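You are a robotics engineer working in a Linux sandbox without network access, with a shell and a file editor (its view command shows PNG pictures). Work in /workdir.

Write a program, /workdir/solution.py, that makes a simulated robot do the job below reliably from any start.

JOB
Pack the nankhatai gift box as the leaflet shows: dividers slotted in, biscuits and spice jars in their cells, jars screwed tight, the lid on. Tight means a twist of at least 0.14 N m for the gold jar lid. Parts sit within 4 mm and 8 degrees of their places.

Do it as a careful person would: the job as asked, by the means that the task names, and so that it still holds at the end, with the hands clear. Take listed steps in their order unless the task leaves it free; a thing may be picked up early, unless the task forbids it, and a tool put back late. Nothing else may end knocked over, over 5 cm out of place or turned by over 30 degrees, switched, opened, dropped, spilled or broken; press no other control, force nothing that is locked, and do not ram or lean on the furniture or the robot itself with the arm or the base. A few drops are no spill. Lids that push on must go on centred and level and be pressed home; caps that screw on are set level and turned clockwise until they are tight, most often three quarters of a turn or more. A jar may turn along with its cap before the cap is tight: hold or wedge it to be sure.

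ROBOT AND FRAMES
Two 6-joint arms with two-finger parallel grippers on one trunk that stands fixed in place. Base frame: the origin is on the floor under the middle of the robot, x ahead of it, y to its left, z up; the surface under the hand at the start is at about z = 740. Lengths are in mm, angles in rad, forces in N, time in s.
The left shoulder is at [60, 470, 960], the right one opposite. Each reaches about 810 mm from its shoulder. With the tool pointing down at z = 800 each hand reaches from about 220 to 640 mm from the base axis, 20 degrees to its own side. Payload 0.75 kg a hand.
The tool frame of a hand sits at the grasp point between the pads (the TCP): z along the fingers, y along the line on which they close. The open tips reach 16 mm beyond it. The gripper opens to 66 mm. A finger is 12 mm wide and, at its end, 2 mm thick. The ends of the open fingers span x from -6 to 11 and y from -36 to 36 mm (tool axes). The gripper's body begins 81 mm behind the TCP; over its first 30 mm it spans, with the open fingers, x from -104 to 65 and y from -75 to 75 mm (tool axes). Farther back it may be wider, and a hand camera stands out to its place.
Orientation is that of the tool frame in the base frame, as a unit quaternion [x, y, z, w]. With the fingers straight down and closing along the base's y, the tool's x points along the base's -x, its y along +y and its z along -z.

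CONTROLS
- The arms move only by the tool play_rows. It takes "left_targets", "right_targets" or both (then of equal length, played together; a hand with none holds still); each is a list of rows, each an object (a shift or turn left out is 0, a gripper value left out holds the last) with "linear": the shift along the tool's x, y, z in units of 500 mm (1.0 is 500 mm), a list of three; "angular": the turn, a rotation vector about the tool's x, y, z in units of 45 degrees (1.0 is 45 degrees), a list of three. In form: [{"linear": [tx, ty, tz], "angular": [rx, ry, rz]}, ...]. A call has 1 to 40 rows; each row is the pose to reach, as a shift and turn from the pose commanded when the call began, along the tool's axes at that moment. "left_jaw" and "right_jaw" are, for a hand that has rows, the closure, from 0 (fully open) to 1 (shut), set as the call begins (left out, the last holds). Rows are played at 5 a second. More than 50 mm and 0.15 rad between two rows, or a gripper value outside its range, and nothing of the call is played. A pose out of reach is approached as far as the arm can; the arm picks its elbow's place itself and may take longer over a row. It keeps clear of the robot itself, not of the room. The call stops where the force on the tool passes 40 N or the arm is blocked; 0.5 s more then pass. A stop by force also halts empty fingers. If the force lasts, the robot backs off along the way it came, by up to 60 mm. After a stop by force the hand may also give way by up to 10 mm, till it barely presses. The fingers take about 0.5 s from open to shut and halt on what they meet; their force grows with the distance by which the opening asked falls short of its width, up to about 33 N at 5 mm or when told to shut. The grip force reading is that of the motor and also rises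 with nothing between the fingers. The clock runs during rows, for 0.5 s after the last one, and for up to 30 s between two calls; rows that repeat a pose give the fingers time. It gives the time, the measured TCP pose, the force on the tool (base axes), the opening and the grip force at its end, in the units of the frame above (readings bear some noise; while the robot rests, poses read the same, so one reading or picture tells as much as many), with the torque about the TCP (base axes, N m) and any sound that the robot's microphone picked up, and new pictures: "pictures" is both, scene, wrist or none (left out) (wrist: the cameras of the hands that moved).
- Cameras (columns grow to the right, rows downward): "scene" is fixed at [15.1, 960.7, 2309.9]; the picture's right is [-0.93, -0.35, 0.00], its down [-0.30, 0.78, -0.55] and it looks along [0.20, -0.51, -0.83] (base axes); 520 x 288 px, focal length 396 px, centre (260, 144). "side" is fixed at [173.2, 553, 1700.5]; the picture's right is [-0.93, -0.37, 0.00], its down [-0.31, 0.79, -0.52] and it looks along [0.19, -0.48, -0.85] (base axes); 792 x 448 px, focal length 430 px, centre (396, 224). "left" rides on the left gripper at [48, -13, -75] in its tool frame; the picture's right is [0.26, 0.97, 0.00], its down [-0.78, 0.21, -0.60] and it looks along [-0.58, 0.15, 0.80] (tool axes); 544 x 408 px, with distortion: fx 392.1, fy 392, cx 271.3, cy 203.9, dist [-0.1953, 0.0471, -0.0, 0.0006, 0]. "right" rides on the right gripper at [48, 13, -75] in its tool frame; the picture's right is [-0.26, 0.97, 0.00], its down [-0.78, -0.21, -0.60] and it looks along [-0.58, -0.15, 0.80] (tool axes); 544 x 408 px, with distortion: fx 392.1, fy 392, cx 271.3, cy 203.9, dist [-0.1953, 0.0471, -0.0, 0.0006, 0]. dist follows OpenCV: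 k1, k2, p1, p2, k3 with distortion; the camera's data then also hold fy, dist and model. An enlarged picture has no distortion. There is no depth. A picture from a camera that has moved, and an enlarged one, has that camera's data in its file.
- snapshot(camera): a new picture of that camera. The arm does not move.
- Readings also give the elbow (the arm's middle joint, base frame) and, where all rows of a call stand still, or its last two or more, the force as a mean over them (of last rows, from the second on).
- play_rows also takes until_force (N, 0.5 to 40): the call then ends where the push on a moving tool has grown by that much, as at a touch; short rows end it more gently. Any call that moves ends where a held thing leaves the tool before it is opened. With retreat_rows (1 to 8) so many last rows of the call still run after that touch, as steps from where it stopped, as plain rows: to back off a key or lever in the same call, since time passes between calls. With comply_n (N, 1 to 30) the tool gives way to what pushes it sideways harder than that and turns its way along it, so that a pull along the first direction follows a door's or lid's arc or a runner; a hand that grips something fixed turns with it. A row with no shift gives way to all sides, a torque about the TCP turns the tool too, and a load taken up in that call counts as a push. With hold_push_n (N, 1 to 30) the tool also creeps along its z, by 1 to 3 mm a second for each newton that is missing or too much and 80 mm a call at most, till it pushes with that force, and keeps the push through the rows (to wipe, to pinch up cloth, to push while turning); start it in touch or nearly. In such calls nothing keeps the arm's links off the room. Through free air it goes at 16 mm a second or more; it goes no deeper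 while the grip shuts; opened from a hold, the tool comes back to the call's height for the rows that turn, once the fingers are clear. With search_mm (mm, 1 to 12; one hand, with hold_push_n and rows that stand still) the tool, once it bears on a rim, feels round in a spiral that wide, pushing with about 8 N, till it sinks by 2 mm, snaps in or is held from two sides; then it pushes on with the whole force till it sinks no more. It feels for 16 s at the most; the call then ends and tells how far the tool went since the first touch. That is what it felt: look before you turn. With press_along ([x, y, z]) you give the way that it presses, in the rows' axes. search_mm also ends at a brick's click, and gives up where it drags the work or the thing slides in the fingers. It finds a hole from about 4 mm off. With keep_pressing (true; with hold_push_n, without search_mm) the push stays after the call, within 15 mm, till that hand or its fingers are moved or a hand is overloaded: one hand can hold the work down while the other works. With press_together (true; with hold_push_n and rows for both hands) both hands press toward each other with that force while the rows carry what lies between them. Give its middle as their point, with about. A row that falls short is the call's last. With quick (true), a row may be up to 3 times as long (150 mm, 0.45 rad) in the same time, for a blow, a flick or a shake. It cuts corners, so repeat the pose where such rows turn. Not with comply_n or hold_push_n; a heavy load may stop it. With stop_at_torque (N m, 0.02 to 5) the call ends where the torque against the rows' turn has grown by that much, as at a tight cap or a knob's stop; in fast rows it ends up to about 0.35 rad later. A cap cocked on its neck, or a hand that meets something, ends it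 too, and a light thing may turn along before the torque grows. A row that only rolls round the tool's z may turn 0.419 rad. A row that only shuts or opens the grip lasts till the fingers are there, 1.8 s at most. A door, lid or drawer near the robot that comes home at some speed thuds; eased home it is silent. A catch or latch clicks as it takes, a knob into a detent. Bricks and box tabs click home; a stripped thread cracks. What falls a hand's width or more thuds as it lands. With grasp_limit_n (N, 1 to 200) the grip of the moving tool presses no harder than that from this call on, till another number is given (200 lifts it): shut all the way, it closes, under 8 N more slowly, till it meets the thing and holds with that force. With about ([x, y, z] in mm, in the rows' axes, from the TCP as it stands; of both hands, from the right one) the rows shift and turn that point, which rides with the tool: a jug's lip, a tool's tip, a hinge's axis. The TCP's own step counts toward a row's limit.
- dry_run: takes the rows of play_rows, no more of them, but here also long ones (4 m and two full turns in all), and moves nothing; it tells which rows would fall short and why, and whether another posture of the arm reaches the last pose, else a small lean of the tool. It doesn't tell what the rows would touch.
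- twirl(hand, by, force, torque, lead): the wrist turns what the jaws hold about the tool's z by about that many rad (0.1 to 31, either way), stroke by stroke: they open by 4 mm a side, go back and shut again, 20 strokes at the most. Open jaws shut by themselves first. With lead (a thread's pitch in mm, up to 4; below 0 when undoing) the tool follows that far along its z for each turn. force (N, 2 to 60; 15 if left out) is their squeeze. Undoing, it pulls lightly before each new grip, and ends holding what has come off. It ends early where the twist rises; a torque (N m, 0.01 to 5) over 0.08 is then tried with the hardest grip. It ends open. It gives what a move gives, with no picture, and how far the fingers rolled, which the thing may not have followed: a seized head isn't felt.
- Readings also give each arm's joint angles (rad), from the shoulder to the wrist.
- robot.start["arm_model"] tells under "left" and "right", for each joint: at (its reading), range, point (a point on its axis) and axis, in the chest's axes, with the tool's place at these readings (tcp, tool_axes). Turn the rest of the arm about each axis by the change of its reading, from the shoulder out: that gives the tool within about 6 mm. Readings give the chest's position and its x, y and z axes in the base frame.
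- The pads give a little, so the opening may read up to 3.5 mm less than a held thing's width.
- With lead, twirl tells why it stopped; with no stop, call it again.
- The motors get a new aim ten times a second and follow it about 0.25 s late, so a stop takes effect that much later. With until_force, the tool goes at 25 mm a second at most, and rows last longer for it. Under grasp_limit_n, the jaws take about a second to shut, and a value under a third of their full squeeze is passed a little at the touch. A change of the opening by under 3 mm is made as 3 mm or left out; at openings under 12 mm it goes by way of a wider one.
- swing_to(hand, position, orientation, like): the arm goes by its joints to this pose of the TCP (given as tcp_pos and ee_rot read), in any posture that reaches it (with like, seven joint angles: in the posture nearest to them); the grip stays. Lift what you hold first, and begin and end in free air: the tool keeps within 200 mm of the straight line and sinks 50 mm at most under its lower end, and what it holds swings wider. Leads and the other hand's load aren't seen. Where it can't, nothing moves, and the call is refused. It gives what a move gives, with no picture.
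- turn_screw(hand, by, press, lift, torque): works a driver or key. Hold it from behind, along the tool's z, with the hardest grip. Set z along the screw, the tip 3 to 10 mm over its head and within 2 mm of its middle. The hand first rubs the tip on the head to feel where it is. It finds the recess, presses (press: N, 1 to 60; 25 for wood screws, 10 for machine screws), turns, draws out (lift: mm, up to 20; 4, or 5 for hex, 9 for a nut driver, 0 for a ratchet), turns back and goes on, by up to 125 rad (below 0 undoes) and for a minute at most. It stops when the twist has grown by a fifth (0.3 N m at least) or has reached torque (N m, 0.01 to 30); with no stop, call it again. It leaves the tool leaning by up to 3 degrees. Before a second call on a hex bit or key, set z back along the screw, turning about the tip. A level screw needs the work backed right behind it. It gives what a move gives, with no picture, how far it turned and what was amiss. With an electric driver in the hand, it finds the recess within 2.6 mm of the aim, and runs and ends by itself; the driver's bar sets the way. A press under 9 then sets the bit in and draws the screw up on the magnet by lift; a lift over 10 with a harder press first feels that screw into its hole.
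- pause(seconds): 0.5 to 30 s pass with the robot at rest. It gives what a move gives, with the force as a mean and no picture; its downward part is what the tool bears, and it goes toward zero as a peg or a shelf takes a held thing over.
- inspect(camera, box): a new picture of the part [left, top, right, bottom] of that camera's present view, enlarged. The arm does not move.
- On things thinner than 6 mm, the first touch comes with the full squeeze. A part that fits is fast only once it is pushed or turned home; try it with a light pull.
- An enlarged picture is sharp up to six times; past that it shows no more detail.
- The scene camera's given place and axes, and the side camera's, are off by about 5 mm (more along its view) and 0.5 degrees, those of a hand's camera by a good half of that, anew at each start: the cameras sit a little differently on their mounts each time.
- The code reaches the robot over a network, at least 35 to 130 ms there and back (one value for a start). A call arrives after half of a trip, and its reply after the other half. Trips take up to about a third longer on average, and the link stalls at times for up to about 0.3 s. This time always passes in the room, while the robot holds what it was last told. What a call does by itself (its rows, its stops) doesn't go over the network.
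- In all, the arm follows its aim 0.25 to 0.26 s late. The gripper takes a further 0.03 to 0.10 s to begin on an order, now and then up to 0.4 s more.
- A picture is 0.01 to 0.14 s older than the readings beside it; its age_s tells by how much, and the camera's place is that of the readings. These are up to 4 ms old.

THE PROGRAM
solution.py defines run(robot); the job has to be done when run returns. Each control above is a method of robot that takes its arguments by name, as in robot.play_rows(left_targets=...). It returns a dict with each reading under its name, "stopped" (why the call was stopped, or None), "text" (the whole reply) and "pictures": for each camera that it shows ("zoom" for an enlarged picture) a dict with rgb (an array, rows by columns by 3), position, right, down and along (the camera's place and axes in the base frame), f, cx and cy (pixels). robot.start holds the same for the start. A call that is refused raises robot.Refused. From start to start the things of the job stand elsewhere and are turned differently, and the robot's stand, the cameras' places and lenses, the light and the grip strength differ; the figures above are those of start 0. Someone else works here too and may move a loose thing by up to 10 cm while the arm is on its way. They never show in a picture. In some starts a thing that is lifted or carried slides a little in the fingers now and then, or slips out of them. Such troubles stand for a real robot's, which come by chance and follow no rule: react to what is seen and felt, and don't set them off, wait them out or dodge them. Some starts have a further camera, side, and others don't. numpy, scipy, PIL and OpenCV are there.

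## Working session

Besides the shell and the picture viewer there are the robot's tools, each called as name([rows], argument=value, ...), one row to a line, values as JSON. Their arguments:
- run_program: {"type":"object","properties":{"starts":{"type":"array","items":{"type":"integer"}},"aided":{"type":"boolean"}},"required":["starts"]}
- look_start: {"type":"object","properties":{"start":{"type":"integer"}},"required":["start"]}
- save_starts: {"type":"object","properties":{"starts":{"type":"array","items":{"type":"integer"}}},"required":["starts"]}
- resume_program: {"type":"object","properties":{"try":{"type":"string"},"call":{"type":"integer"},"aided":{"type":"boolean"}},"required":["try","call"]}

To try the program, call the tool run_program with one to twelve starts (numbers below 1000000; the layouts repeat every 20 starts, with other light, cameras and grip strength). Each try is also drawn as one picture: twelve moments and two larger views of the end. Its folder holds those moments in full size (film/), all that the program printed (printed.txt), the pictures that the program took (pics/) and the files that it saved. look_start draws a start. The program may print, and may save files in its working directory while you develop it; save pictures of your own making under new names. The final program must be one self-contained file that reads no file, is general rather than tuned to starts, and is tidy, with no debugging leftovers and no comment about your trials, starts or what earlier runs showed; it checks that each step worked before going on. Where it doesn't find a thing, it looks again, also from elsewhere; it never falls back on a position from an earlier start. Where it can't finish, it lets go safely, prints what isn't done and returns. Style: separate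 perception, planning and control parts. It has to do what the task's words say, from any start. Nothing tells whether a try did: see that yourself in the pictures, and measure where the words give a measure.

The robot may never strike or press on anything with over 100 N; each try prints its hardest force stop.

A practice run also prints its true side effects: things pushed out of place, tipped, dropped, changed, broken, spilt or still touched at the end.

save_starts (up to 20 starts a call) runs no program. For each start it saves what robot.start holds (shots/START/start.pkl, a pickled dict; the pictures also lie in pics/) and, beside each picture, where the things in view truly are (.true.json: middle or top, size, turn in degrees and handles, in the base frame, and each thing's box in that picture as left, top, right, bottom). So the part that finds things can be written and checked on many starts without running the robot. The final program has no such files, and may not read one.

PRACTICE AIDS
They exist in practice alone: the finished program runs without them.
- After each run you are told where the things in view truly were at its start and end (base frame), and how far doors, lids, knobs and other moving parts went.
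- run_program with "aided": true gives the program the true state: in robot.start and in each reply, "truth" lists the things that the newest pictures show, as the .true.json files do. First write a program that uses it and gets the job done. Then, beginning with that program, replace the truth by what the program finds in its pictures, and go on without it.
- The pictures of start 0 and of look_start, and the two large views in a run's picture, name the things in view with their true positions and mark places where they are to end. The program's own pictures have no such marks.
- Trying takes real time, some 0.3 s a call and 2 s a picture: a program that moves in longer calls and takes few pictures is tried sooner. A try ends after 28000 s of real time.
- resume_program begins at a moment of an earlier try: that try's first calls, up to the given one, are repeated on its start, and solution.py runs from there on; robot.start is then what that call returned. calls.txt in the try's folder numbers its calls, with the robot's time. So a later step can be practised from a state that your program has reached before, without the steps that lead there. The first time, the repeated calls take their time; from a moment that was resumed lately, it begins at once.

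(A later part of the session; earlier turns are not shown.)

```bash
cd /workdir; cat src/e_calib.py src/f_scene.py src/h_arm.py
```

```text
# =============================================================================
# Perception: where a hand truly is
# =============================================================================

class HandModel:
    """Turns a hand's readings into its true pose and that of its camera.

    The errors are: an offset in each joint, a shift and turn of the whole arm, and a
    shift and turn of the camera on its mount. They are fitted to pictures of the box.
    """
    SPREAD = np.r_[np.array([1.2, 0.8, 0.8, 3, 1.2, 2.5]) * DEG, [4] * 3, [0.4 * DEG] * 3, [3] * 3, [0.3 * DEG] * 3]

    def __init__(self, kinematics, reading, shot):
        self.kinematics = kinematics
        self.given_mount = inverse(reading) @ camera_reading(shot)
        self.pivot = pose((420, 0, TABLE))
        self.set_errors(np.zeros(len(self.SPREAD)))

    def set_errors(self, errors):
        self.errors = errors
        values = errors * self.SPREAD
        self.offsets = values[:6]
        self.base = nudged(self.pivot, values[6:12]) @ inverse(self.pivot)
        self.mount = nudged(self.given_mount, values[12:])

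    def tool(self, joints):
        return self.base @ self.kinematics.forward(joints + self.offsets)

    def joints(self, tool):
        return self.kinematics.inverse(inverse(self.base) @ tool, least_bend=0.1) - self.offsets


def camera_reading(shot):
    return pose(shot["position"], orthonormal(np.stack([shot["right"], shot["down"], shot["along"]], 1)))


class Calibration:
    """Fits both hands' errors, and the box's place, to sightings of the box while it stands still."""
    FLOOR = np.diag(np.r_[[0.25] * 3, [0.07 * DEG] * 3] ** 2)
    SURPRISE = 70.0

    def __init__(self, models, box):
        self.models = models
        self.sightings = []
        self.cost = 0.0
        self.use(np.r_[np.zeros(len(models) * len(HandModel.SPREAD)), box[:2, 3], yaw_of(box) * 100])

    def use(self, unknowns):
        self.unknowns = unknowns
        for model, errors in zip(self.models, np.split(unknowns[:-3], len(self.models))):
            model.set_errors(errors)
        self.box = flat_pose(*unknowns[-3:-1], TABLE, unknowns[-1] / 100)

    def residuals(self, unknowns):
        self.use(unknowns)
        misfit = np.array([whitening @ difference(model.tool(joints) @ model.mount @ seen, self.box)
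                           for model, joints, seen, whitening in self.sightings])
        return np.r_[(misfit / (1 + (norm(misfit)[:, None] / 8) ** 2) ** 0.25).ravel(), unknowns[:-3]]

    def add(self, model, joints, picture, fit):
        """Takes in a sighting, unless it disagrees with those before it."""
        covariance = np.linalg.inv(fit.information + np.diag([1e-3] * 3 + [10] * 3)) * 2 + self.FLOOR
        whitening = np.linalg.cholesky(np.linalg.inv(covariance)).T
        self.sightings.append((model, joints, inverse(picture.camera) @ fit.pose, whitening))
        before = self.unknowns
        result = least_squares(self.residuals, before, x_scale="jac", max_nfev=12)
        agrees = 2 * result.cost - self.cost < self.SURPRISE
        if agrees:
            self.cost = 2 * result.cost
        else:
            self.sightings.pop()
        self.use(result.x if agrees else before)
        return agrees


# =============================================================================
# Perception: what is known of the table, and what the leaflet asks for
# =============================================================================

@dataclass(eq=False)
class Step:
    """One thing to do. The leaflet orders the stages; within one, any order will do."""
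    stage: int
    name: str
    kind: Kind              # of the part to put in; None where a jar is to be screwed tight
    place: np.ndarray       # the part's pose in the box
    jar: "Step" = None      # for a jar's lid: the step that packs the jar


def leaflet():
    def packing(stage, kind, x, y, yaw=0.0):
        return Step(stage, f"{kind.name} in its place", kind, flat_pose(x, y, BOX_FLOOR, yaw))

    columns, row = (-62.5, 0.0, 62.5), 57.5
    dividers = [packing(1, LONG_DIVIDER, 0, side * GROOVE_AT[1]) for side in (1, -1)]
    dividers += [packing(2, SHORT_DIVIDER, side * GROOVE_AT[0], 0, np.pi / 2) for side in (1, -1)]
    jars = [packing(3, kind, x, 0) for kind, x in zip((SAFFRON, PISTACHIO, CLOVE), columns)]
    caps = [Step(4, f"lid on the {jar.kind.name}", JAR_CAP, shifted(jar.place, CAP_SET_ON * EZ), jar) for jar in jars]
    twists = [Step(5, f"{cap.jar.kind.name} screwed tight", None, cap.place, cap.jar) for cap in caps]
    biscuits = [packing(6, kind, x, side * row) for side in (1, -1)
                for kind, x in zip((COCOA, ROSE, CARDAMOM)[::side], columns)]
    return dividers + jars + caps + twists + biscuits + [packing(7, BOX_LID, 0, 0)]


STEPS = leaflet()
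UPRIGHT_READING = flat_pose(0, 0, 0, -np.pi / 2)    # of the box's two like poses, the one nearer to this counts
KINDS = [BOX_LID] + list(dict.fromkeys(step.kind for step in STEPS[:-1] if step.kind))


@dataclass(eq=False)
class Thing:
    kind: Kind
    pose: np.ndarray
    packed: Step = None     # the step that it has fulfilled
    shape: Shape = None     # a jar's shape tells how far its lid has come

    def __post_init__(self):
        self.shape = self.shape or self.kind.shape

    @property
    def middle(self):
        return apply(self.pose, self.shape.middle * EZ)

    def blocks(self):
        return self.shape.blocks(self.pose)

    def covers(self, point, margin=0.0):
        return self.blocks()[0].aside(point) < margin


class Scene:
    """The box, the parts and what else stands on the table."""
    TABLE_BLOCK = Block(pose((600, 0, TABLE - 100)), np.array([600.0, 1200, 100]))
    UNKNOWN = Block(pose((600, 0, TABLE)), np.array([600.0, 1200, 85]))

    def __init__(self):
        self.box = None
        self.things = []
        self.traces = []    # where things were before they went missing
        self.edges, self.fixtures = None, [self.UNKNOWN]

    def obstacles(self, *without):
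        blocks = [block for thing in self.things if thing not in without for block in thing.blocks()]
        return [self.TABLE_BLOCK] + self.fixtures + blocks + ([] if self.box is None else box_blocks(self.box))

    def loose(self, kind=None):
        return [thing for thing in self.things if not thing.packed and kind in (None, thing.kind)]

    def packed(self):
        return [thing for thing in self.things if thing.packed]

    def packed_for(self, step):
        return next((thing for thing in self.things if thing.packed is step), None)

    def is_done(self, step):
        thing = self.packed_for(step.jar or step)
        wanted = (CLOSED_JAR, TIGHT_JAR) if step.kind else (TIGHT_JAR,)
        return thing is not None and (not step.jar or thing.shape in wanted)

    def to_do(self):
        return [step for step in STEPS if not self.is_done(step)]

    def missing(self, kind):
        """How many things of this kind are neither known nor used up."""
        known = [thing for thing in self.things
                 if thing.kind is kind or kind is JAR_CAP and thing.shape in (CLOSED_JAR, TIGHT_JAR)]
        return sum(step.kind is kind for step in STEPS) - len(known)

    def in_box(self, thing):
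        return inverse(self.box) @ thing.pose

    def is_inside(self, thing):
        return np.all(abs(self.in_box(thing)[:2, 3]) < BOX_OUTER)

    def place_for(self, step):
        """Where the step's part belongs, in the box's frame; a cap follows its jar."""
        jar = step.jar and self.packed_for(step.jar)
        return flat_pose(*self.in_box(jar)[:2, 3], step.place[2, 3]) if jar else step.place

    def move_box(self, seen):
        """Takes the box, with all that is in it, to where it has been seen."""
        box = flat_pose(*seen[:2, 3], TABLE, yaw_of(seen))
        for thing in self.things:
            if thing.packed or self.is_inside(thing):
                thing.pose = box @ self.in_box(thing)
        self.box = box

    def screens(self, *without):
        return [block for thing in self.things if thing not in without for block in thing.shape.screens(thing.pose)]

    def screens_near(self, thing, *without):
        near = [other for other in self.things if other not in (thing, *without) and other.shape is not LID
                and other.covers(thing.middle, 120)]
        walls_too = box_blocks(self.box)[1:] if thing.shape is not LID else []
        return [block for other in near for block in other.blocks()] + walls_too

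    def outline(self, eye):
        """The outline of the box with the dividers that are in it."""
        out = box_outline(eye)
        for thing in self.packed():
            if thing.shape in DIVIDERS:
                out.include(thing.shape.outline, thing.packed.place, eye)
        return out

    def refit_box(self, picture, load=None, screens=()):
        """The box's pose as this picture shows it, if it is about where it was."""
        fit = fit_outline([picture], self.outline, self.box, [5, 5, 1, 0.004, 0.004, 0.05], (20, 12, 6, 3, 2),
                          self.screens(load) + list(screens))
        if not fit.good(0.55, 30):
            return None
        self.move_box(fit.pose)
        return fit.pose

    def refit(self, thing, picture, spread, *without):
        """Brings a thing's pose up to date if the picture shows it clearly, and gives the fit."""
        near, far = (fit_outline([picture], thing.shape.outline, thing.pose, spread, reaches,
                                 self.screens_near(thing, *without), axes=thing.pose[:3, :3])
                     for reaches in ((4, 2), (14, 8, 4, 2)))
        fit = far if far.merit > 1.25 * near.merit else near
        if thing.shape.is_clear(fit):
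            thing.pose = fit.pose
        return fit

    def shows(self, picture, thing):
        """Whether the picture shows a packed thing's colour, and not that of what lies under it."""
        pixels = picture.project(apply(thing.pose, thing.shape.top * EZ + 8 * RADIAL))
        seen = np.median(sample(picture.tones, pixels[None])[0], 0)
        under = thing.packed.jar.kind.colour if thing.packed.jar else EMPTY_CELL
        return picture.shows(pixels).all() and thing.kind.colour.likeness(seen) > under.likeness(seen)

    def is_in_place(self, thing):
        """An open jar and its loose lid have more play, for the jar is set right when it is screwed tight."""
        places, at = self.place_for(thing.packed) @ thing.shape.alike, self.in_box(thing)
        off = apply(at, thing.shape.middle * EZ) - apply(places[0], thing.shape.middle * EZ)
        askew = min(norm(difference(at, place)[3:]) for place in places) if thing.shape.turns < 24 else tilt_of(at)
        play = 2.2 if thing.shape in (JAR, CAP, CLOSED_JAR) else 1
        return norm(off[:2]) < 3.3 * play and abs(off[2]) < 3 and askew < 6 * DEG * play

    def lose(self, thing, trace):
        self.things.remove(thing)
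        self.traces.append(np.r_[trace[:2], TABLE])

    def is_vacant(self, point):
        tall = [block for block in self.fixtures if block.half[2] > MAT] + box_blocks(self.box)[1:]
        return (beyond_table(self.edges, point) < 0 and all(block.aside(point) > 10 for block in tall)
                and not any(thing.covers(point, 8) for thing in self.things))

    def take_stock(self, pictures):
        """Finds the parts that are neither packed nor known already; the clearest sightings count first."""
        found = []
        for kind in filter(self.missing, KINDS):
            spots = [spot for spot in spots_of(kind, pictures)
                     if self.is_vacant(spot[:3, 3]) and clearest(pictures, spot[:3, 3], 1)]
            for spot in spots[:self.missing(kind) + 4]:
                fit = fit_resting(clearest(pictures, spot[:3, 3], 4), kind.shape, spot, self.screens())
                if fit.good(kind.shape.proof, 20):
                    found.append((fit.share / kind.shape.proof, Thing(kind, fit.pose)))
        for _, thing in sorted(found, key=lambda sighting: -sighting[0]):
            if self.missing(thing.kind) and self.is_vacant(thing.middle):
                self.things.append(thing)


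def pinched(hold, planned):
    """The tool's pose on a thing once the pads have closed: square to it and midway."""
    axis = unit(planned[:3, 1] * [1, 1, 0])
    rotation, pad = aligning(hold[:3, 1], axis) @ hold[:3, :3], apply(hold, PAD)
    return pose(pad - axis * (axis @ pad) - rotation @ PAD, rotation)


def refit_hold(picture, tool, shape, hold):
    """The tool's pose on what it holds, as the picture shows it. The thing may have slid between the pads."""
    held, spin = tool @ inverse(hold), 0.02 if shape is LID else 0.005
    fits = [fit_outline([picture], shape.outline, held, spread, reaches, axes=tool[:3, :3]) for spread, reaches in (
        ([0.6, 0.4, 0.4, 0.003, 0.003, spin], (8, 4, 2)), ([4, 0.7, 4, 0.01, 0.1, 2 * spin], (24, 16, 10, 6, 3, 2)))]
    fit = fits[1] if fits[1].merit > 1.4 * fits[0].merit else fits[0]
    return inverse(fit.pose) @ tool if fit.good(0.5, 12) else hold


# =============================================================================
# Control: one arm
# =============================================================================

class Trouble(Exception):
    """Something is not as it should be, so the step has to be begun anew."""


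@dataclass
class Load:
    thing: Thing
    hold: np.ndarray    # the tool's pose on the thing


class Arm:
    """Moves one hand to true poses, making up for the sag and the friction of its joints."""
    OPEN = 66.0
    STICKINESS = 0.8
    STIFFNESS = np.array([180, 180, 180, 20, 20, 7])
    REVERSAL = np.array([0.7, 0.7, 1.5, 2, 2, 2]) / 1000
    ROLL = np.eye(6)[5]

    def __init__(self, robot, side):
        self.robot, self.side, self.other = robot, side, None
        self.kinematics = Kinematics(robot.start, side)
        self.read(robot.start)
        self.model = HandModel(self.kinematics, self.reading, robot.start["pictures"][side])
        self.rest = pose((300, 450 * np.sign(self.kinematics.shoulder[1]), 1000), TOOL_DOWN)
        self.cast = np.zeros(3, np.float32)
        self.load = None
        self.drag = np.zeros(6)
        self.command = self.joints + self.lag(self.joints, self.drag)

    def read(self, reply):
        self.reading = pose(reply[self.side + "_tcp_pos"],
                            Rotation.from_quat(reply[self.side + "_ee_rot"]).as_matrix())
        self.joints = self.kinematics.inverse(self.reading)
        self.gap = reply[self.side + "_finger_gap"]
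        self.torque = np.array(reply[self.side + "_torque"])

    def call(self, targets, opening=None, **options):
        options[self.side + "_targets"] = [{"linear": (step[:3, 3] / 500).tolist(),
                                            "angular": (rotvec(step) / (np.pi / 4)).tolist()} for step in targets]
        if opening is not None:
            options[self.side + "_jaw"] = float(np.clip(1 - opening / self.OPEN, 0, 1))
        try:
            reply = self.robot.play_rows(**options)
        except self.robot.Refused as refusal:
            raise Trouble(f"the {self.side} arm refused to move: {refusal}") from refusal
        self.read(reply)
        self.other.read(reply)
        if reply["stopped"]:
            self.command = self.joints.copy()
            raise Trouble(f"the {self.side} arm stopped: {reply['stopped']}")

    @property
    def tool(self):
        return self.model.tool(self.joints)

    def lag(self, q, drag):
        """Command less reading for each joint; drag is +1 or -1 by the way that it last moved."""
        upper, fore = np.sin(q[1] + self.kinematics.crank), np.sin(q[1] + q[2])
        hand = 0.2 * (fore * np.cos(q[4]) + np.cos(q[1] + q[2]) * np.sin(q[4]) * np.cos(q[3]))
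        sag = np.array([0, -14 * upper - 12 * fore - 29 * hand, -7 * fore + 4 * hand, 0, -13 * hand, 0])
        friction = np.array([2.2, 8 + 9 * abs(upper) + 5 * hand, 5.4, 2.8, 3.2, 2.2])
        return (sag + drag * friction * self.STICKINESS) / 1000

    def play(self, commands, opening=None, hold=1):
        """Sends joint commands as rows."""
        rows = [self.command]
        for command in commands:
            rows += sweep(self.kinematics, rows[-1], command, 46.0, 0.14)
        rows = np.array(rows[1:] + rows[-1:] * hold)
        for part in np.array_split(rows, np.ceil(len(rows) / 40)):
            self.call(inverse(self.kinematics.forward(self.command)) @ self.kinematics.forward(part), opening)
            self.command = part[-1]

    def follow(self, path, touch=False, **options):
        """Plays a path of joint angles. With touch, a lag at its end counts as contact, not as drift."""
        before, commands = self.joints, []
        for previous, q in zip([self.joints] + path, path):
            self.drag = np.clip(self.drag + (q - previous) / self.REVERSAL, -1, 1)
            commands.append(q + self.lag(q, self.drag))
        self.play(commands, **options)
        if not touch:
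            self.settle(before)

    def settle(self, before):
        """Takes the arm's place in free air as the new base of the friction model."""
        sag = self.lag(self.joints, 0)
        held = np.clip((self.command - self.joints - sag) / (self.lag(self.joints, 1) - sag), -1, 1)
        self.drag = np.where(abs(self.joints - before) > 0.003, self.drag, held)
        self.command = self.joints + self.lag(self.joints, self.drag)

    def move(self, target, step=8.0, **options):
        self.follow(line(self.model, self.tool, target, step), **options)

    def reach(self, target):
        """Moves to the target, and once more if the hand has come to rest beside it."""
        for _ in range(3):
            self.move(target, step=5)
            if norm((self.tool - target)[:2, 3]) < 1.0:
                break

    def wiggle(self, target):
        """Circles round the target, so that an edge that has caught can find its way."""
        ways = np.vstack([1.2 * RADIAL[::6], 2.2 * RADIAL[::6], [0 * EX]])
        self.follow(list(self.model.joints(shifted(target, ways))), touch=True)

    def rise(self, height):
        self.move(shifted(self.tool, height * EZ), step=6.0)

    def press(self, force):
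        """Bears down on what the hand touches."""
        places = self.kinematics.forward(self.joints + 1e-3 * np.eye(7, 6))[:, 2, 3]
        self.play([self.command - force * (places[:6] - places[6]) / self.STIFFNESS], hold=2)

    def relax(self):
        """Stops pushing, so that the hand won't spring away when it lets go."""
        self.drag = np.zeros(6)
        self.play([self.joints + self.lag(self.joints, 0)])

    def shut(self, grip):
        self.call([np.eye(4)], 0, grasp_limit_n=grip.force)
        if not self.holds(grip):
            raise Trouble(f"the {self.side} hand has shut to {self.gap} mm instead of {grip.width} mm")

    def holds(self, grip):
        return max(grip.width - 4.5, 0.3 * grip.width) < self.gap < grip.width + 2

    def open(self, opening):
        self.call([np.eye(4)], opening)
        self.load = None

    def picture(self):
        shot = self.robot.snapshot(camera=self.side)["pictures"][self.side]
        picture = Picture(shot, self.tool @ self.model.mount, self.cast)
        for sign in (-1, 1):
            picture.hide(apply(self.tool, finger_points(self.gap, sign)))
        return picture

    def twist(self):
        """The clockwise torque that the wrist puts on what it holds, beyond its own friction."""
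        return (self.STIFFNESS[5] * (self.command[5] - self.joints[5] - 0.008) + self.torque[2] - 0.03) / 2
```

```bash
cd /workdir; cat src/g_plan.py
```

```text
# =============================================================================
# Planning: grips, and what a pose of the hand costs
# =============================================================================

@dataclass
class Grip:
    """How a part is held and put in its place."""
    tips: float         # height of the fingertips over the part's foot
    width: float        # of the part between the pads
    opening: float      # of the hand on its way to the part
    release: float      # the opening that lets it go
    force: float
    entry: float        # the height over its place at which it may first touch something
    press: float        # the push that seats it
    hover: float = 36   # the height over its place at which it is lined up
    drop: float = 0.0   # the height over its place at which it is let go
    offsets: tuple = (0,)
    yaws: tuple = (0,)
    leans: tuple = (0,)


DIVIDER_GRIP = Grip(9, 2.5, 20, 14, 200, 21, 5, offsets=(0, -15, 15, -41, 41, -73, 73),
                    leans=np.arange(-24, 25, 4) * DEG)
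JAR_GRIP = Grip(23, 46, 64, 53, 20, 21, 1.5)
GRIPS = {LONG: DIVIDER_GRIP, SHORT: DIVIDER_GRIP, JAR: JAR_GRIP, CLOSED_JAR: JAR_GRIP, TIGHT_JAR: JAR_GRIP,
         CAP: Grip(3, 42, 60, 52, 20, 6.5, 2.5, hover=24),
         BISCUIT: Grip(14, 49, 62, 53, 4, 21, 0, drop=2.5),
         LID: Grip(60, 24, 45, 45, 200, 21, 18, hover=60, yaws=np.arange(0, 180, 15) * DEG)}
WALL_GRIP = Grip(BOX_RIM - 12, 8, 20, 18, 25, 0, 0)
CAP_TWIST_GRIP = Grip(1.5, 42, 54, 54, 200, 0, 10)
ROLL_LIMIT = 2.85
WEDGE_TURN = 17.5 * DEG     # how far a jar turns before its corners wedge in its cell
TILTS = np.arange(-36, 37, 6) * DEG

HAND_BODY = np.vstack([block.faces(16) for block in (
    Block(pose((56, 0, -83)), np.array([9, 28, 10])), Block(pose((0, 0, -93)), np.array([28, 72, 12])),
    Block(pose((-67, 0, -119)), np.array([37, 35, 16])), Block(pose((0, 0, -170)), np.array([42, 42, 30])))])


def hand_points(opening):
    levels = (16, 12, 8, 3, -3, -10, -18, -28, -38, -50, -70)
    return np.vstack([finger_points(opening, sign, levels, 4) for sign in (-1, 1)] + [HAND_BODY])


def hold_at(tips, yaw, tilt):
    """Tool poses with the fingers' ends over these points, tilted about the line on which they close."""
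    rotation = rot_z(yaw) @ rot_y(-tilt) @ TOOL_DOWN
    rise = PAD_HALF * (np.cos(tilt) + abs(np.sin(tilt)))
    return pose(tips + np.multiply.outer(rise, EZ) - rotation @ PAD, rotation)


def strain(model, tools):
    """A hand does fine work best upright and with its elbow well bent; out of reach costs infinity."""
    q = model.joints(tools)
    low, high = model.kinematics.limits.T
    cost = (tilt_of(tools) / (22 * DEG)) ** 2 + (np.maximum(1.0 - q[..., 2], 0) / 0.27) ** 2 + 0.02 * q[..., 5] ** 2
    return np.where(np.all((q > low + 0.1) & (q < high - 0.1), -1) & (q[..., 2] > 0.36), cost, np.inf)


def clearances(tools, points, blocks):
    """The least distance of these points of the tool from each block that is near, for each pose."""
    placed = apply_each(tools, points)
    near = [block for block in blocks if block.distance(tools[:, :3, 3]).min() < norm(points).max() + 30]
    return np.stack([block.distance(placed).min(-1) for block in near] + [np.full(len(tools), 99.0)], -1)


def effort(model, tools, opening, blocks, room=5.0):
    """The strain of each pose, and more where the hand has less than this room."""
    cost = strain(model, tools)
    worth = cost < cost.min() + 12
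    if blocks and worth.any():
        lack = np.maximum(room - clearances(tools[worth], hand_points(opening), blocks), 0)
        cost[worth] += ((lack / (0.5 * room)) ** 2).sum(-1)
    return np.where(worth, cost, np.inf)


# =============================================================================
# Planning: where to look from, and the way there
# =============================================================================

ROW_TURN = 0.11
SIGHT = unit(np.array([0, -0.27, 1]))   # in the camera's axes: the part of the picture that the fingers leave free


def heading(model, point):
    away = point - model.kinematics.shoulder
    return np.arctan2(away[1], away[0])


def viewpoint(model, blocks, target, distance, out=0, aside=0, roll=0, facing=None):
    """The tool pose nearest to these wishes (in degrees) from which the camera has the target in view."""
    outward = rot_z(heading(model, target))
    wish = ((outward if facing is None else rot_z(facing))
            @ rot_y(-out * DEG) @ rot_x(aside * DEG) @ rot_z(roll * DEG) @ TOOL_DOWN)
    more_out, farther = grid(range(0, 60, 4), (1, 1.1, 1.2, 1.35, 1.5, 1.8, 2.2)).T
    rotation = outward @ rot_y(-more_out * DEG) @ outward.T @ wish
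    seen = apply(model.mount, np.outer(distance * farther, SIGHT))
    tools = pose(target - np.einsum("nij,nj->ni", rotation, seen), rotation)
    cost = (more_out / 15 + 4 * (farther - 1) + 1e-3 * strain(model, tools) + 2 * (model.joints(tools)[:, 2] < 0.5)
            + np.maximum(25 - clearances(tools, hand_points(66), blocks).min(-1), 0))
    return tools[cost.argmin()] if cost.min() < 20 else None


def line(model, a, b, step):
    """Joint angles along the straight way between two true poses."""
    change = difference(b, a)
    count = int(np.ceil(max(norm(change[:3]) / step, norm(change[3:]) / ROW_TURN, 1e-3)))
    return [model.joints(nudged(a, change * k / count)) for k in range(1, count + 1)]


def sweep(kinematics, a, b, step=35.0, angle=ROW_TURN):
    """Joint angles along the straight way between two sets of joint angles."""
    change = np.diff(kinematics.forward(np.linspace(a, b, 21)), axis=0)
    shift, turned = norm(change[:, :3, 3]).max(), norm(change[:, :3, :3].reshape(-1, 9)).max() / np.sqrt(2)
    return list(np.linspace(a, b, 1 + int(np.ceil(20 * max(shift / step, turned / angle, 1e-3))))[1:])


def route(model, start, target, points, blocks):
    """Joint angles of a way up, across and down on which these points of the tool keep clear."""
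    far = norm(target[:2, 3] - start[:2, 3]) > 120
    ways = []
    for floor in np.arange(72 if far else 0, 260, 18) + TABLE:
        up, over = (shifted(tool, max(0, floor - apply(tool, points)[:, 2].min()) * EZ) for tool in (start, target))
        across = sweep(model.kinematics, model.joints(up), model.joints(over))
        room = clearances(model.tool(np.array([model.joints(up)] + across)), points, blocks).min()
        ways.append((min(room, 12) - 0.01 * floor, up, over, across))
        if room > 12:
            break
    _, up, over, across = max(ways, key=lambda way: way[0])
    rise = line(model, start, up, 25) + [model.joints(up)] if up[2, 3] > start[2, 3] + 1 else []
    fall = [model.joints(over)] + line(model, over, target, 15) if over[2, 3] > target[2, 3] + 1 else []
    return rise + across + fall


# =============================================================================
# Planning: how to take a part and how to put it in
# =============================================================================

@dataclass
class Option:
    """The ways in which one hand can take a part: as it will hold it, as it takes it, and what that costs."""
    model: HandModel
    holds: np.ndarray
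    grasps: np.ndarray
    costs: np.ndarray


def opening_for(scene, thing):
    return GRIPS[thing.shape].release if scene.is_inside(thing) else GRIPS[thing.shape].opening


def take_option(model, scene, thing, roughly=False):
    """A divider at the edge of reach may be taken by a hand that leans; it straightens as it comes free."""
    grip, blocks = GRIPS[thing.shape], [] if roughly else scene.obstacles(thing)
    offset, yaw, tilt = grid(grip.offsets, grip.yaws, TILTS).T
    holds = hold_at(np.outer(offset, EX) + grip.tips * EZ, yaw, tilt)
    leans, pivot = np.array(grip.leans, float), pose((grip.tips + PAD_HALF) * EZ)
    changes = (pivot @ pose(rotation=rot_x(leans)) @ inverse(pivot))[:, None] @ thing.shape.alike
    grasps = changes.reshape(-1, 4, 4) @ holds[:, None]
    costs = (effort(model, thing.pose @ grasps, opening_for(scene, thing), blocks) + (offset[:, None] / 70) ** 2
             + np.repeat(abs(leans) / (5 * DEG), thing.shape.turns))
    keep = np.isfinite(costs.min(1))
    return Option(model, holds[keep], grasps[np.arange(len(holds)), costs.argmin(1)][keep], costs.min(1)[keep])


def choose_thing(models, scene, step):
    """The loose part for this step: one that lies amiss in the box, else the easiest to take."""
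    def cost(thing):
        options = [take_option(model, scene, thing) for model in models]
        amiss = norm((scene.in_box(thing) - step.place)[:2, 3]) / 100 - 100 if scene.is_inside(thing) else 0
        return min(option.costs.min(initial=np.inf) for option in options) + amiss
    return min(scene.loose(step.kind), key=cost, default=None)


def placing_effort(model, scene, thing, step, holds):
    grip = GRIPS[thing.shape]
    tools = scene.box @ shifted(scene.place_for(step), grip.drop * EZ) @ thing.shape.alike @ holds[:, None]
    return effort(model, tools, grip.release, scene.obstacles(thing), room=3.5)


def plan_grasp(model, scene, thing, step):
    """The cost of the best way for this hand to pack the thing, and the tool's pose on the thing."""
    option = take_option(model, scene, thing)
    if not len(option.costs):
        return np.inf, None
    costs = option.costs + placing_effort(model, scene, thing, step, option.holds).min(1)
    return costs.min(), option.grasps[costs.argmin()]


def plan_place(model, scene, thing, step, hold):
    """The cost of the best way to put in the thing as it is held, and its pose in the box then."""
    costs = placing_effort(model, scene, thing, step, hold[None])[0]
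    return costs.min(), scene.place_for(step) @ thing.shape.alike[costs.argmin()]


def wound_up(model, point):
    """The upright tool pose at this point from which the wrist can roll farthest clockwise."""
    return model.tool(np.r_[model.joints(pose(point, TOOL_DOWN))[:5], -ROLL_LIMIT])


def twist_costs(model, boxes, step):
    return 2 * strain(model, pose((boxes @ step.place)[..., :3, 3] + PAD[2] * EZ, TOOL_DOWN))


# =============================================================================
# Planning: where to slide the box so that the hands reach into it
# =============================================================================

class BoxMap:
    """The places (x, y, yaw) to which the box can be slid, and the shortest way to each that keeps clear."""
    AXES = np.arange(270, 700, 10), np.arange(-250, 251, 5), np.arange(-180, 180, 10) * DEG
    STRIDE = np.array([10, 5, 17])

    def __init__(self, scene):
        self.start = np.r_[scene.box[:2, 3], yaw_of(scene.box)]
        cells = grid(*self.AXES)
        overhang = beyond_table(scene.edges, cells) + 100
        room = self.room(scene, cells)
        first = (norm(cells[:, :2] - self.start[:2]) + 100 * abs(wrapped(cells[:, 2] - self.start[2]))).argmin()
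        usable = (room > min(5, room[first] - 2)) & (overhang < max(30, overhang[first] + 1))
        self.cells, room, overhang = cells[usable], room[usable], overhang[usable]
        number = np.where(usable, np.cumsum(usable) - 1, -1)
        nodes = np.pad(number.reshape([len(axis) for axis in self.AXES]), [(1, 1), (1, 1), (0, 0)], constant_values=-1)
        links = []
        for move in grid(*[(-1, 0, 1)] * 3):
            other = np.roll(nodes, move.astype(int), (0, 1, 2))
            a, b = (side[(nodes >= 0) & (other >= 0)] for side in (nodes, other))
            links.append([norm(move * self.STRIDE) * (1 + np.maximum(14 - room[b], 0) / 4), a, b])
        length, a, b = np.concatenate(links, 1)
        graph = sparse.csr_matrix((length, (a.astype(int), b.astype(int))), (len(room), len(room)))
        length, self.previous = sparse.csgraph.dijkstra(graph, indices=number[first], return_predecessors=True)
        self.goals = np.flatnonzero(np.isfinite(length) & (room > 9) & (self.cells[:, 0] < 560)
                                    & ((room < 16) | (self.cells[:, 1] % 20 == 0)))
        self.places = flat_pose(*self.cells[self.goals, :2].T, TABLE, self.cells[self.goals, 2])
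        self.drawback = ((np.maximum(overhang, 0) / 50) ** 2 + length / 800)[self.goals]

    @staticmethod
    def room(scene, cells):
        """The distance of the box's foot from everything else, at each of these places."""
        corner, step = np.array([100.0, -420.0]), 2.0
        spots = np.stack(np.broadcast_arrays(*np.ogrid[100:860:step, -420:420:step], TABLE), -1)
        blocks = scene.fixtures + [thing.blocks()[0] for thing in scene.loose() if not scene.is_inside(thing)]
        free = np.min([block.aside(spots) for block in blocks] + [np.full(spots.shape[:2], 99.0)], 0)
        foot = box_blocks(np.eye(4))[0].faces(15)
        foot = foot[(foot[:, 2] < 1) & np.any(abs(foot[:, :2]) > BOX_FOOT - 1, 1)]
        room, rotations = np.inf, rot_z(cells[:, 2])[:, :2]
        for point in foot:
            x, y = np.rint((cells[:, :2] + rotations @ point - corner) / step).astype(int).T
            room = np.minimum(room, free[x, y])
        return room

    def path(self, goal):
        """Poses of the box on its way to one of the places."""
        nodes = [self.goals[goal]]
        while self.previous[nodes[-1]] >= 0:
            nodes.append(self.previous[nodes[-1]])
        way = np.vstack([self.start, self.cells[nodes[-2::-1] or nodes]])
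        way[:, 2] = np.unwrap(way[:, 2])
        for _ in range(2):
            way[1:-1] = (way[:-2] + 2 * way[1:-1] + way[2:]) / 4
        return flat_pose(way[:, 0], way[:, 1], TABLE, way[:, 2])


def step_costs(models, scene, step, boxes, options=None):
    """What a step would cost with the box at each of these places."""
    if step.kind is None:
        return np.min([twist_costs(model, boxes, step) for model in models], 0)
    if options is None:
        options = [take_option(model, scene, thing, True) for model in models for thing in scene.loose(step.kind)]
    least = min((option.costs.min(initial=np.inf) for option in options), default=np.inf)
    places = step.place @ step.kind.shape.alike[::1 + step.kind.shape.turns // 12]
    best, tried = np.full(len(boxes), np.inf), set()
    for option in sorted(options, key=lambda option: option.costs.min(initial=np.inf)):
        for hold, cost in zip(option.holds, option.costs):
            key = (option.model, hold.tobytes())
            if cost < least + 2.5 and key not in tried:
                tried.add(key)
                best = np.minimum(best, cost - least + strain(option.model, boxes[:, None] @ (places @ hold)).min(1))
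    return best


def easiest_step(models, scene):
    """Of the steps that the leaflet allows now, the one that suits the box's place best."""
    steps = [step for step in scene.to_do() if step.stage == scene.to_do()[0].stage]
    return min(steps, key=lambda step: step_costs(models, scene, step, scene.box[None])[0])


def wall_holds():
    holds = []
    for axis, normal, along in walls():
        offset, yaw, tilt = grid(range(-72, 73, 12), np.array([0.5, -0.5] if axis == 0 else [0, 1]) * np.pi,
                                 np.array([-20, 0, 20]) * DEG).T
        middle = normal * (BOX_OUTER[axis] + BOX_INNER[axis]) / 2 + WALL_GRIP.tips * EZ
        holds.append(hold_at(middle + np.outer(offset, along), yaw, tilt))
    return np.concatenate(holds)


@dataclass
class Slide:
    model: HandModel
    hold: np.ndarray    # the tool's pose on the box's wall
    path: np.ndarray    # the box's poses


def plan_slide(models, free_models, scene, step, options=None):
    """A slide of the box that eases this step and the next ones by enough to be worth it, or None."""
    if step_costs(models, scene, step, scene.box[None], options)[0] < 0.8:
        return None
    box_map = BoxMap(scene)
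    boxes = np.concatenate([box_map.places, scene.box[None]])
    costs = np.minimum(step_costs(models, scene, step, boxes, options), 30 + norm(boxes[:, :2, 3]) / 50)
    for count, later in enumerate([other for other in scene.to_do() if other is not step][:6], 1):
        costs += 0.8 ** count * np.minimum(step_costs(models, scene, later, boxes), 2.5)
    gain = costs[-1] - costs[:-1] - box_map.drawback - 0.8
    yaws = box_map.cells[box_map.goals, 2]
    goals = [goal for yaw in np.unique(yaws) for goal in np.argsort(-gain * (yaws == yaw))[:4]
             if gain[goal] > 0 and yaws[goal] == yaw]
    holds, slides = wall_holds(), []
    for model in free_models if goals else ():
        first = effort(model, scene.box @ holds, WALL_GRIP.opening, scene.obstacles(), room=4.0)
        best = np.argsort(first)[:60]
        for goal in goals:
            path = box_map.path(goal)
            tools = path @ holds[best, None]
            jumps = abs(np.diff(model.joints(tools)[..., 5], axis=1)).max(1) > 1
            worth = gain[goal] - 0.25 * (first[best] + strain(model, tools).max(1)) - 99 * jumps
            slides += [(worth[k], Slide(model, holds[best[k]], path)) for k in np.argsort(-worth)[:3] if worth[k] > 0]
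    outside = scene.fixtures + [block for thing in scene.loose() if not scene.is_inside(thing)
                                for block in thing.blocks()]
    for _, slide in sorted(slides, key=lambda slide: -slide[0]):
        if clearances(slide.path @ slide.hold, hand_points(WALL_GRIP.opening), outside).min() > 4:
            return slide
    return None
```

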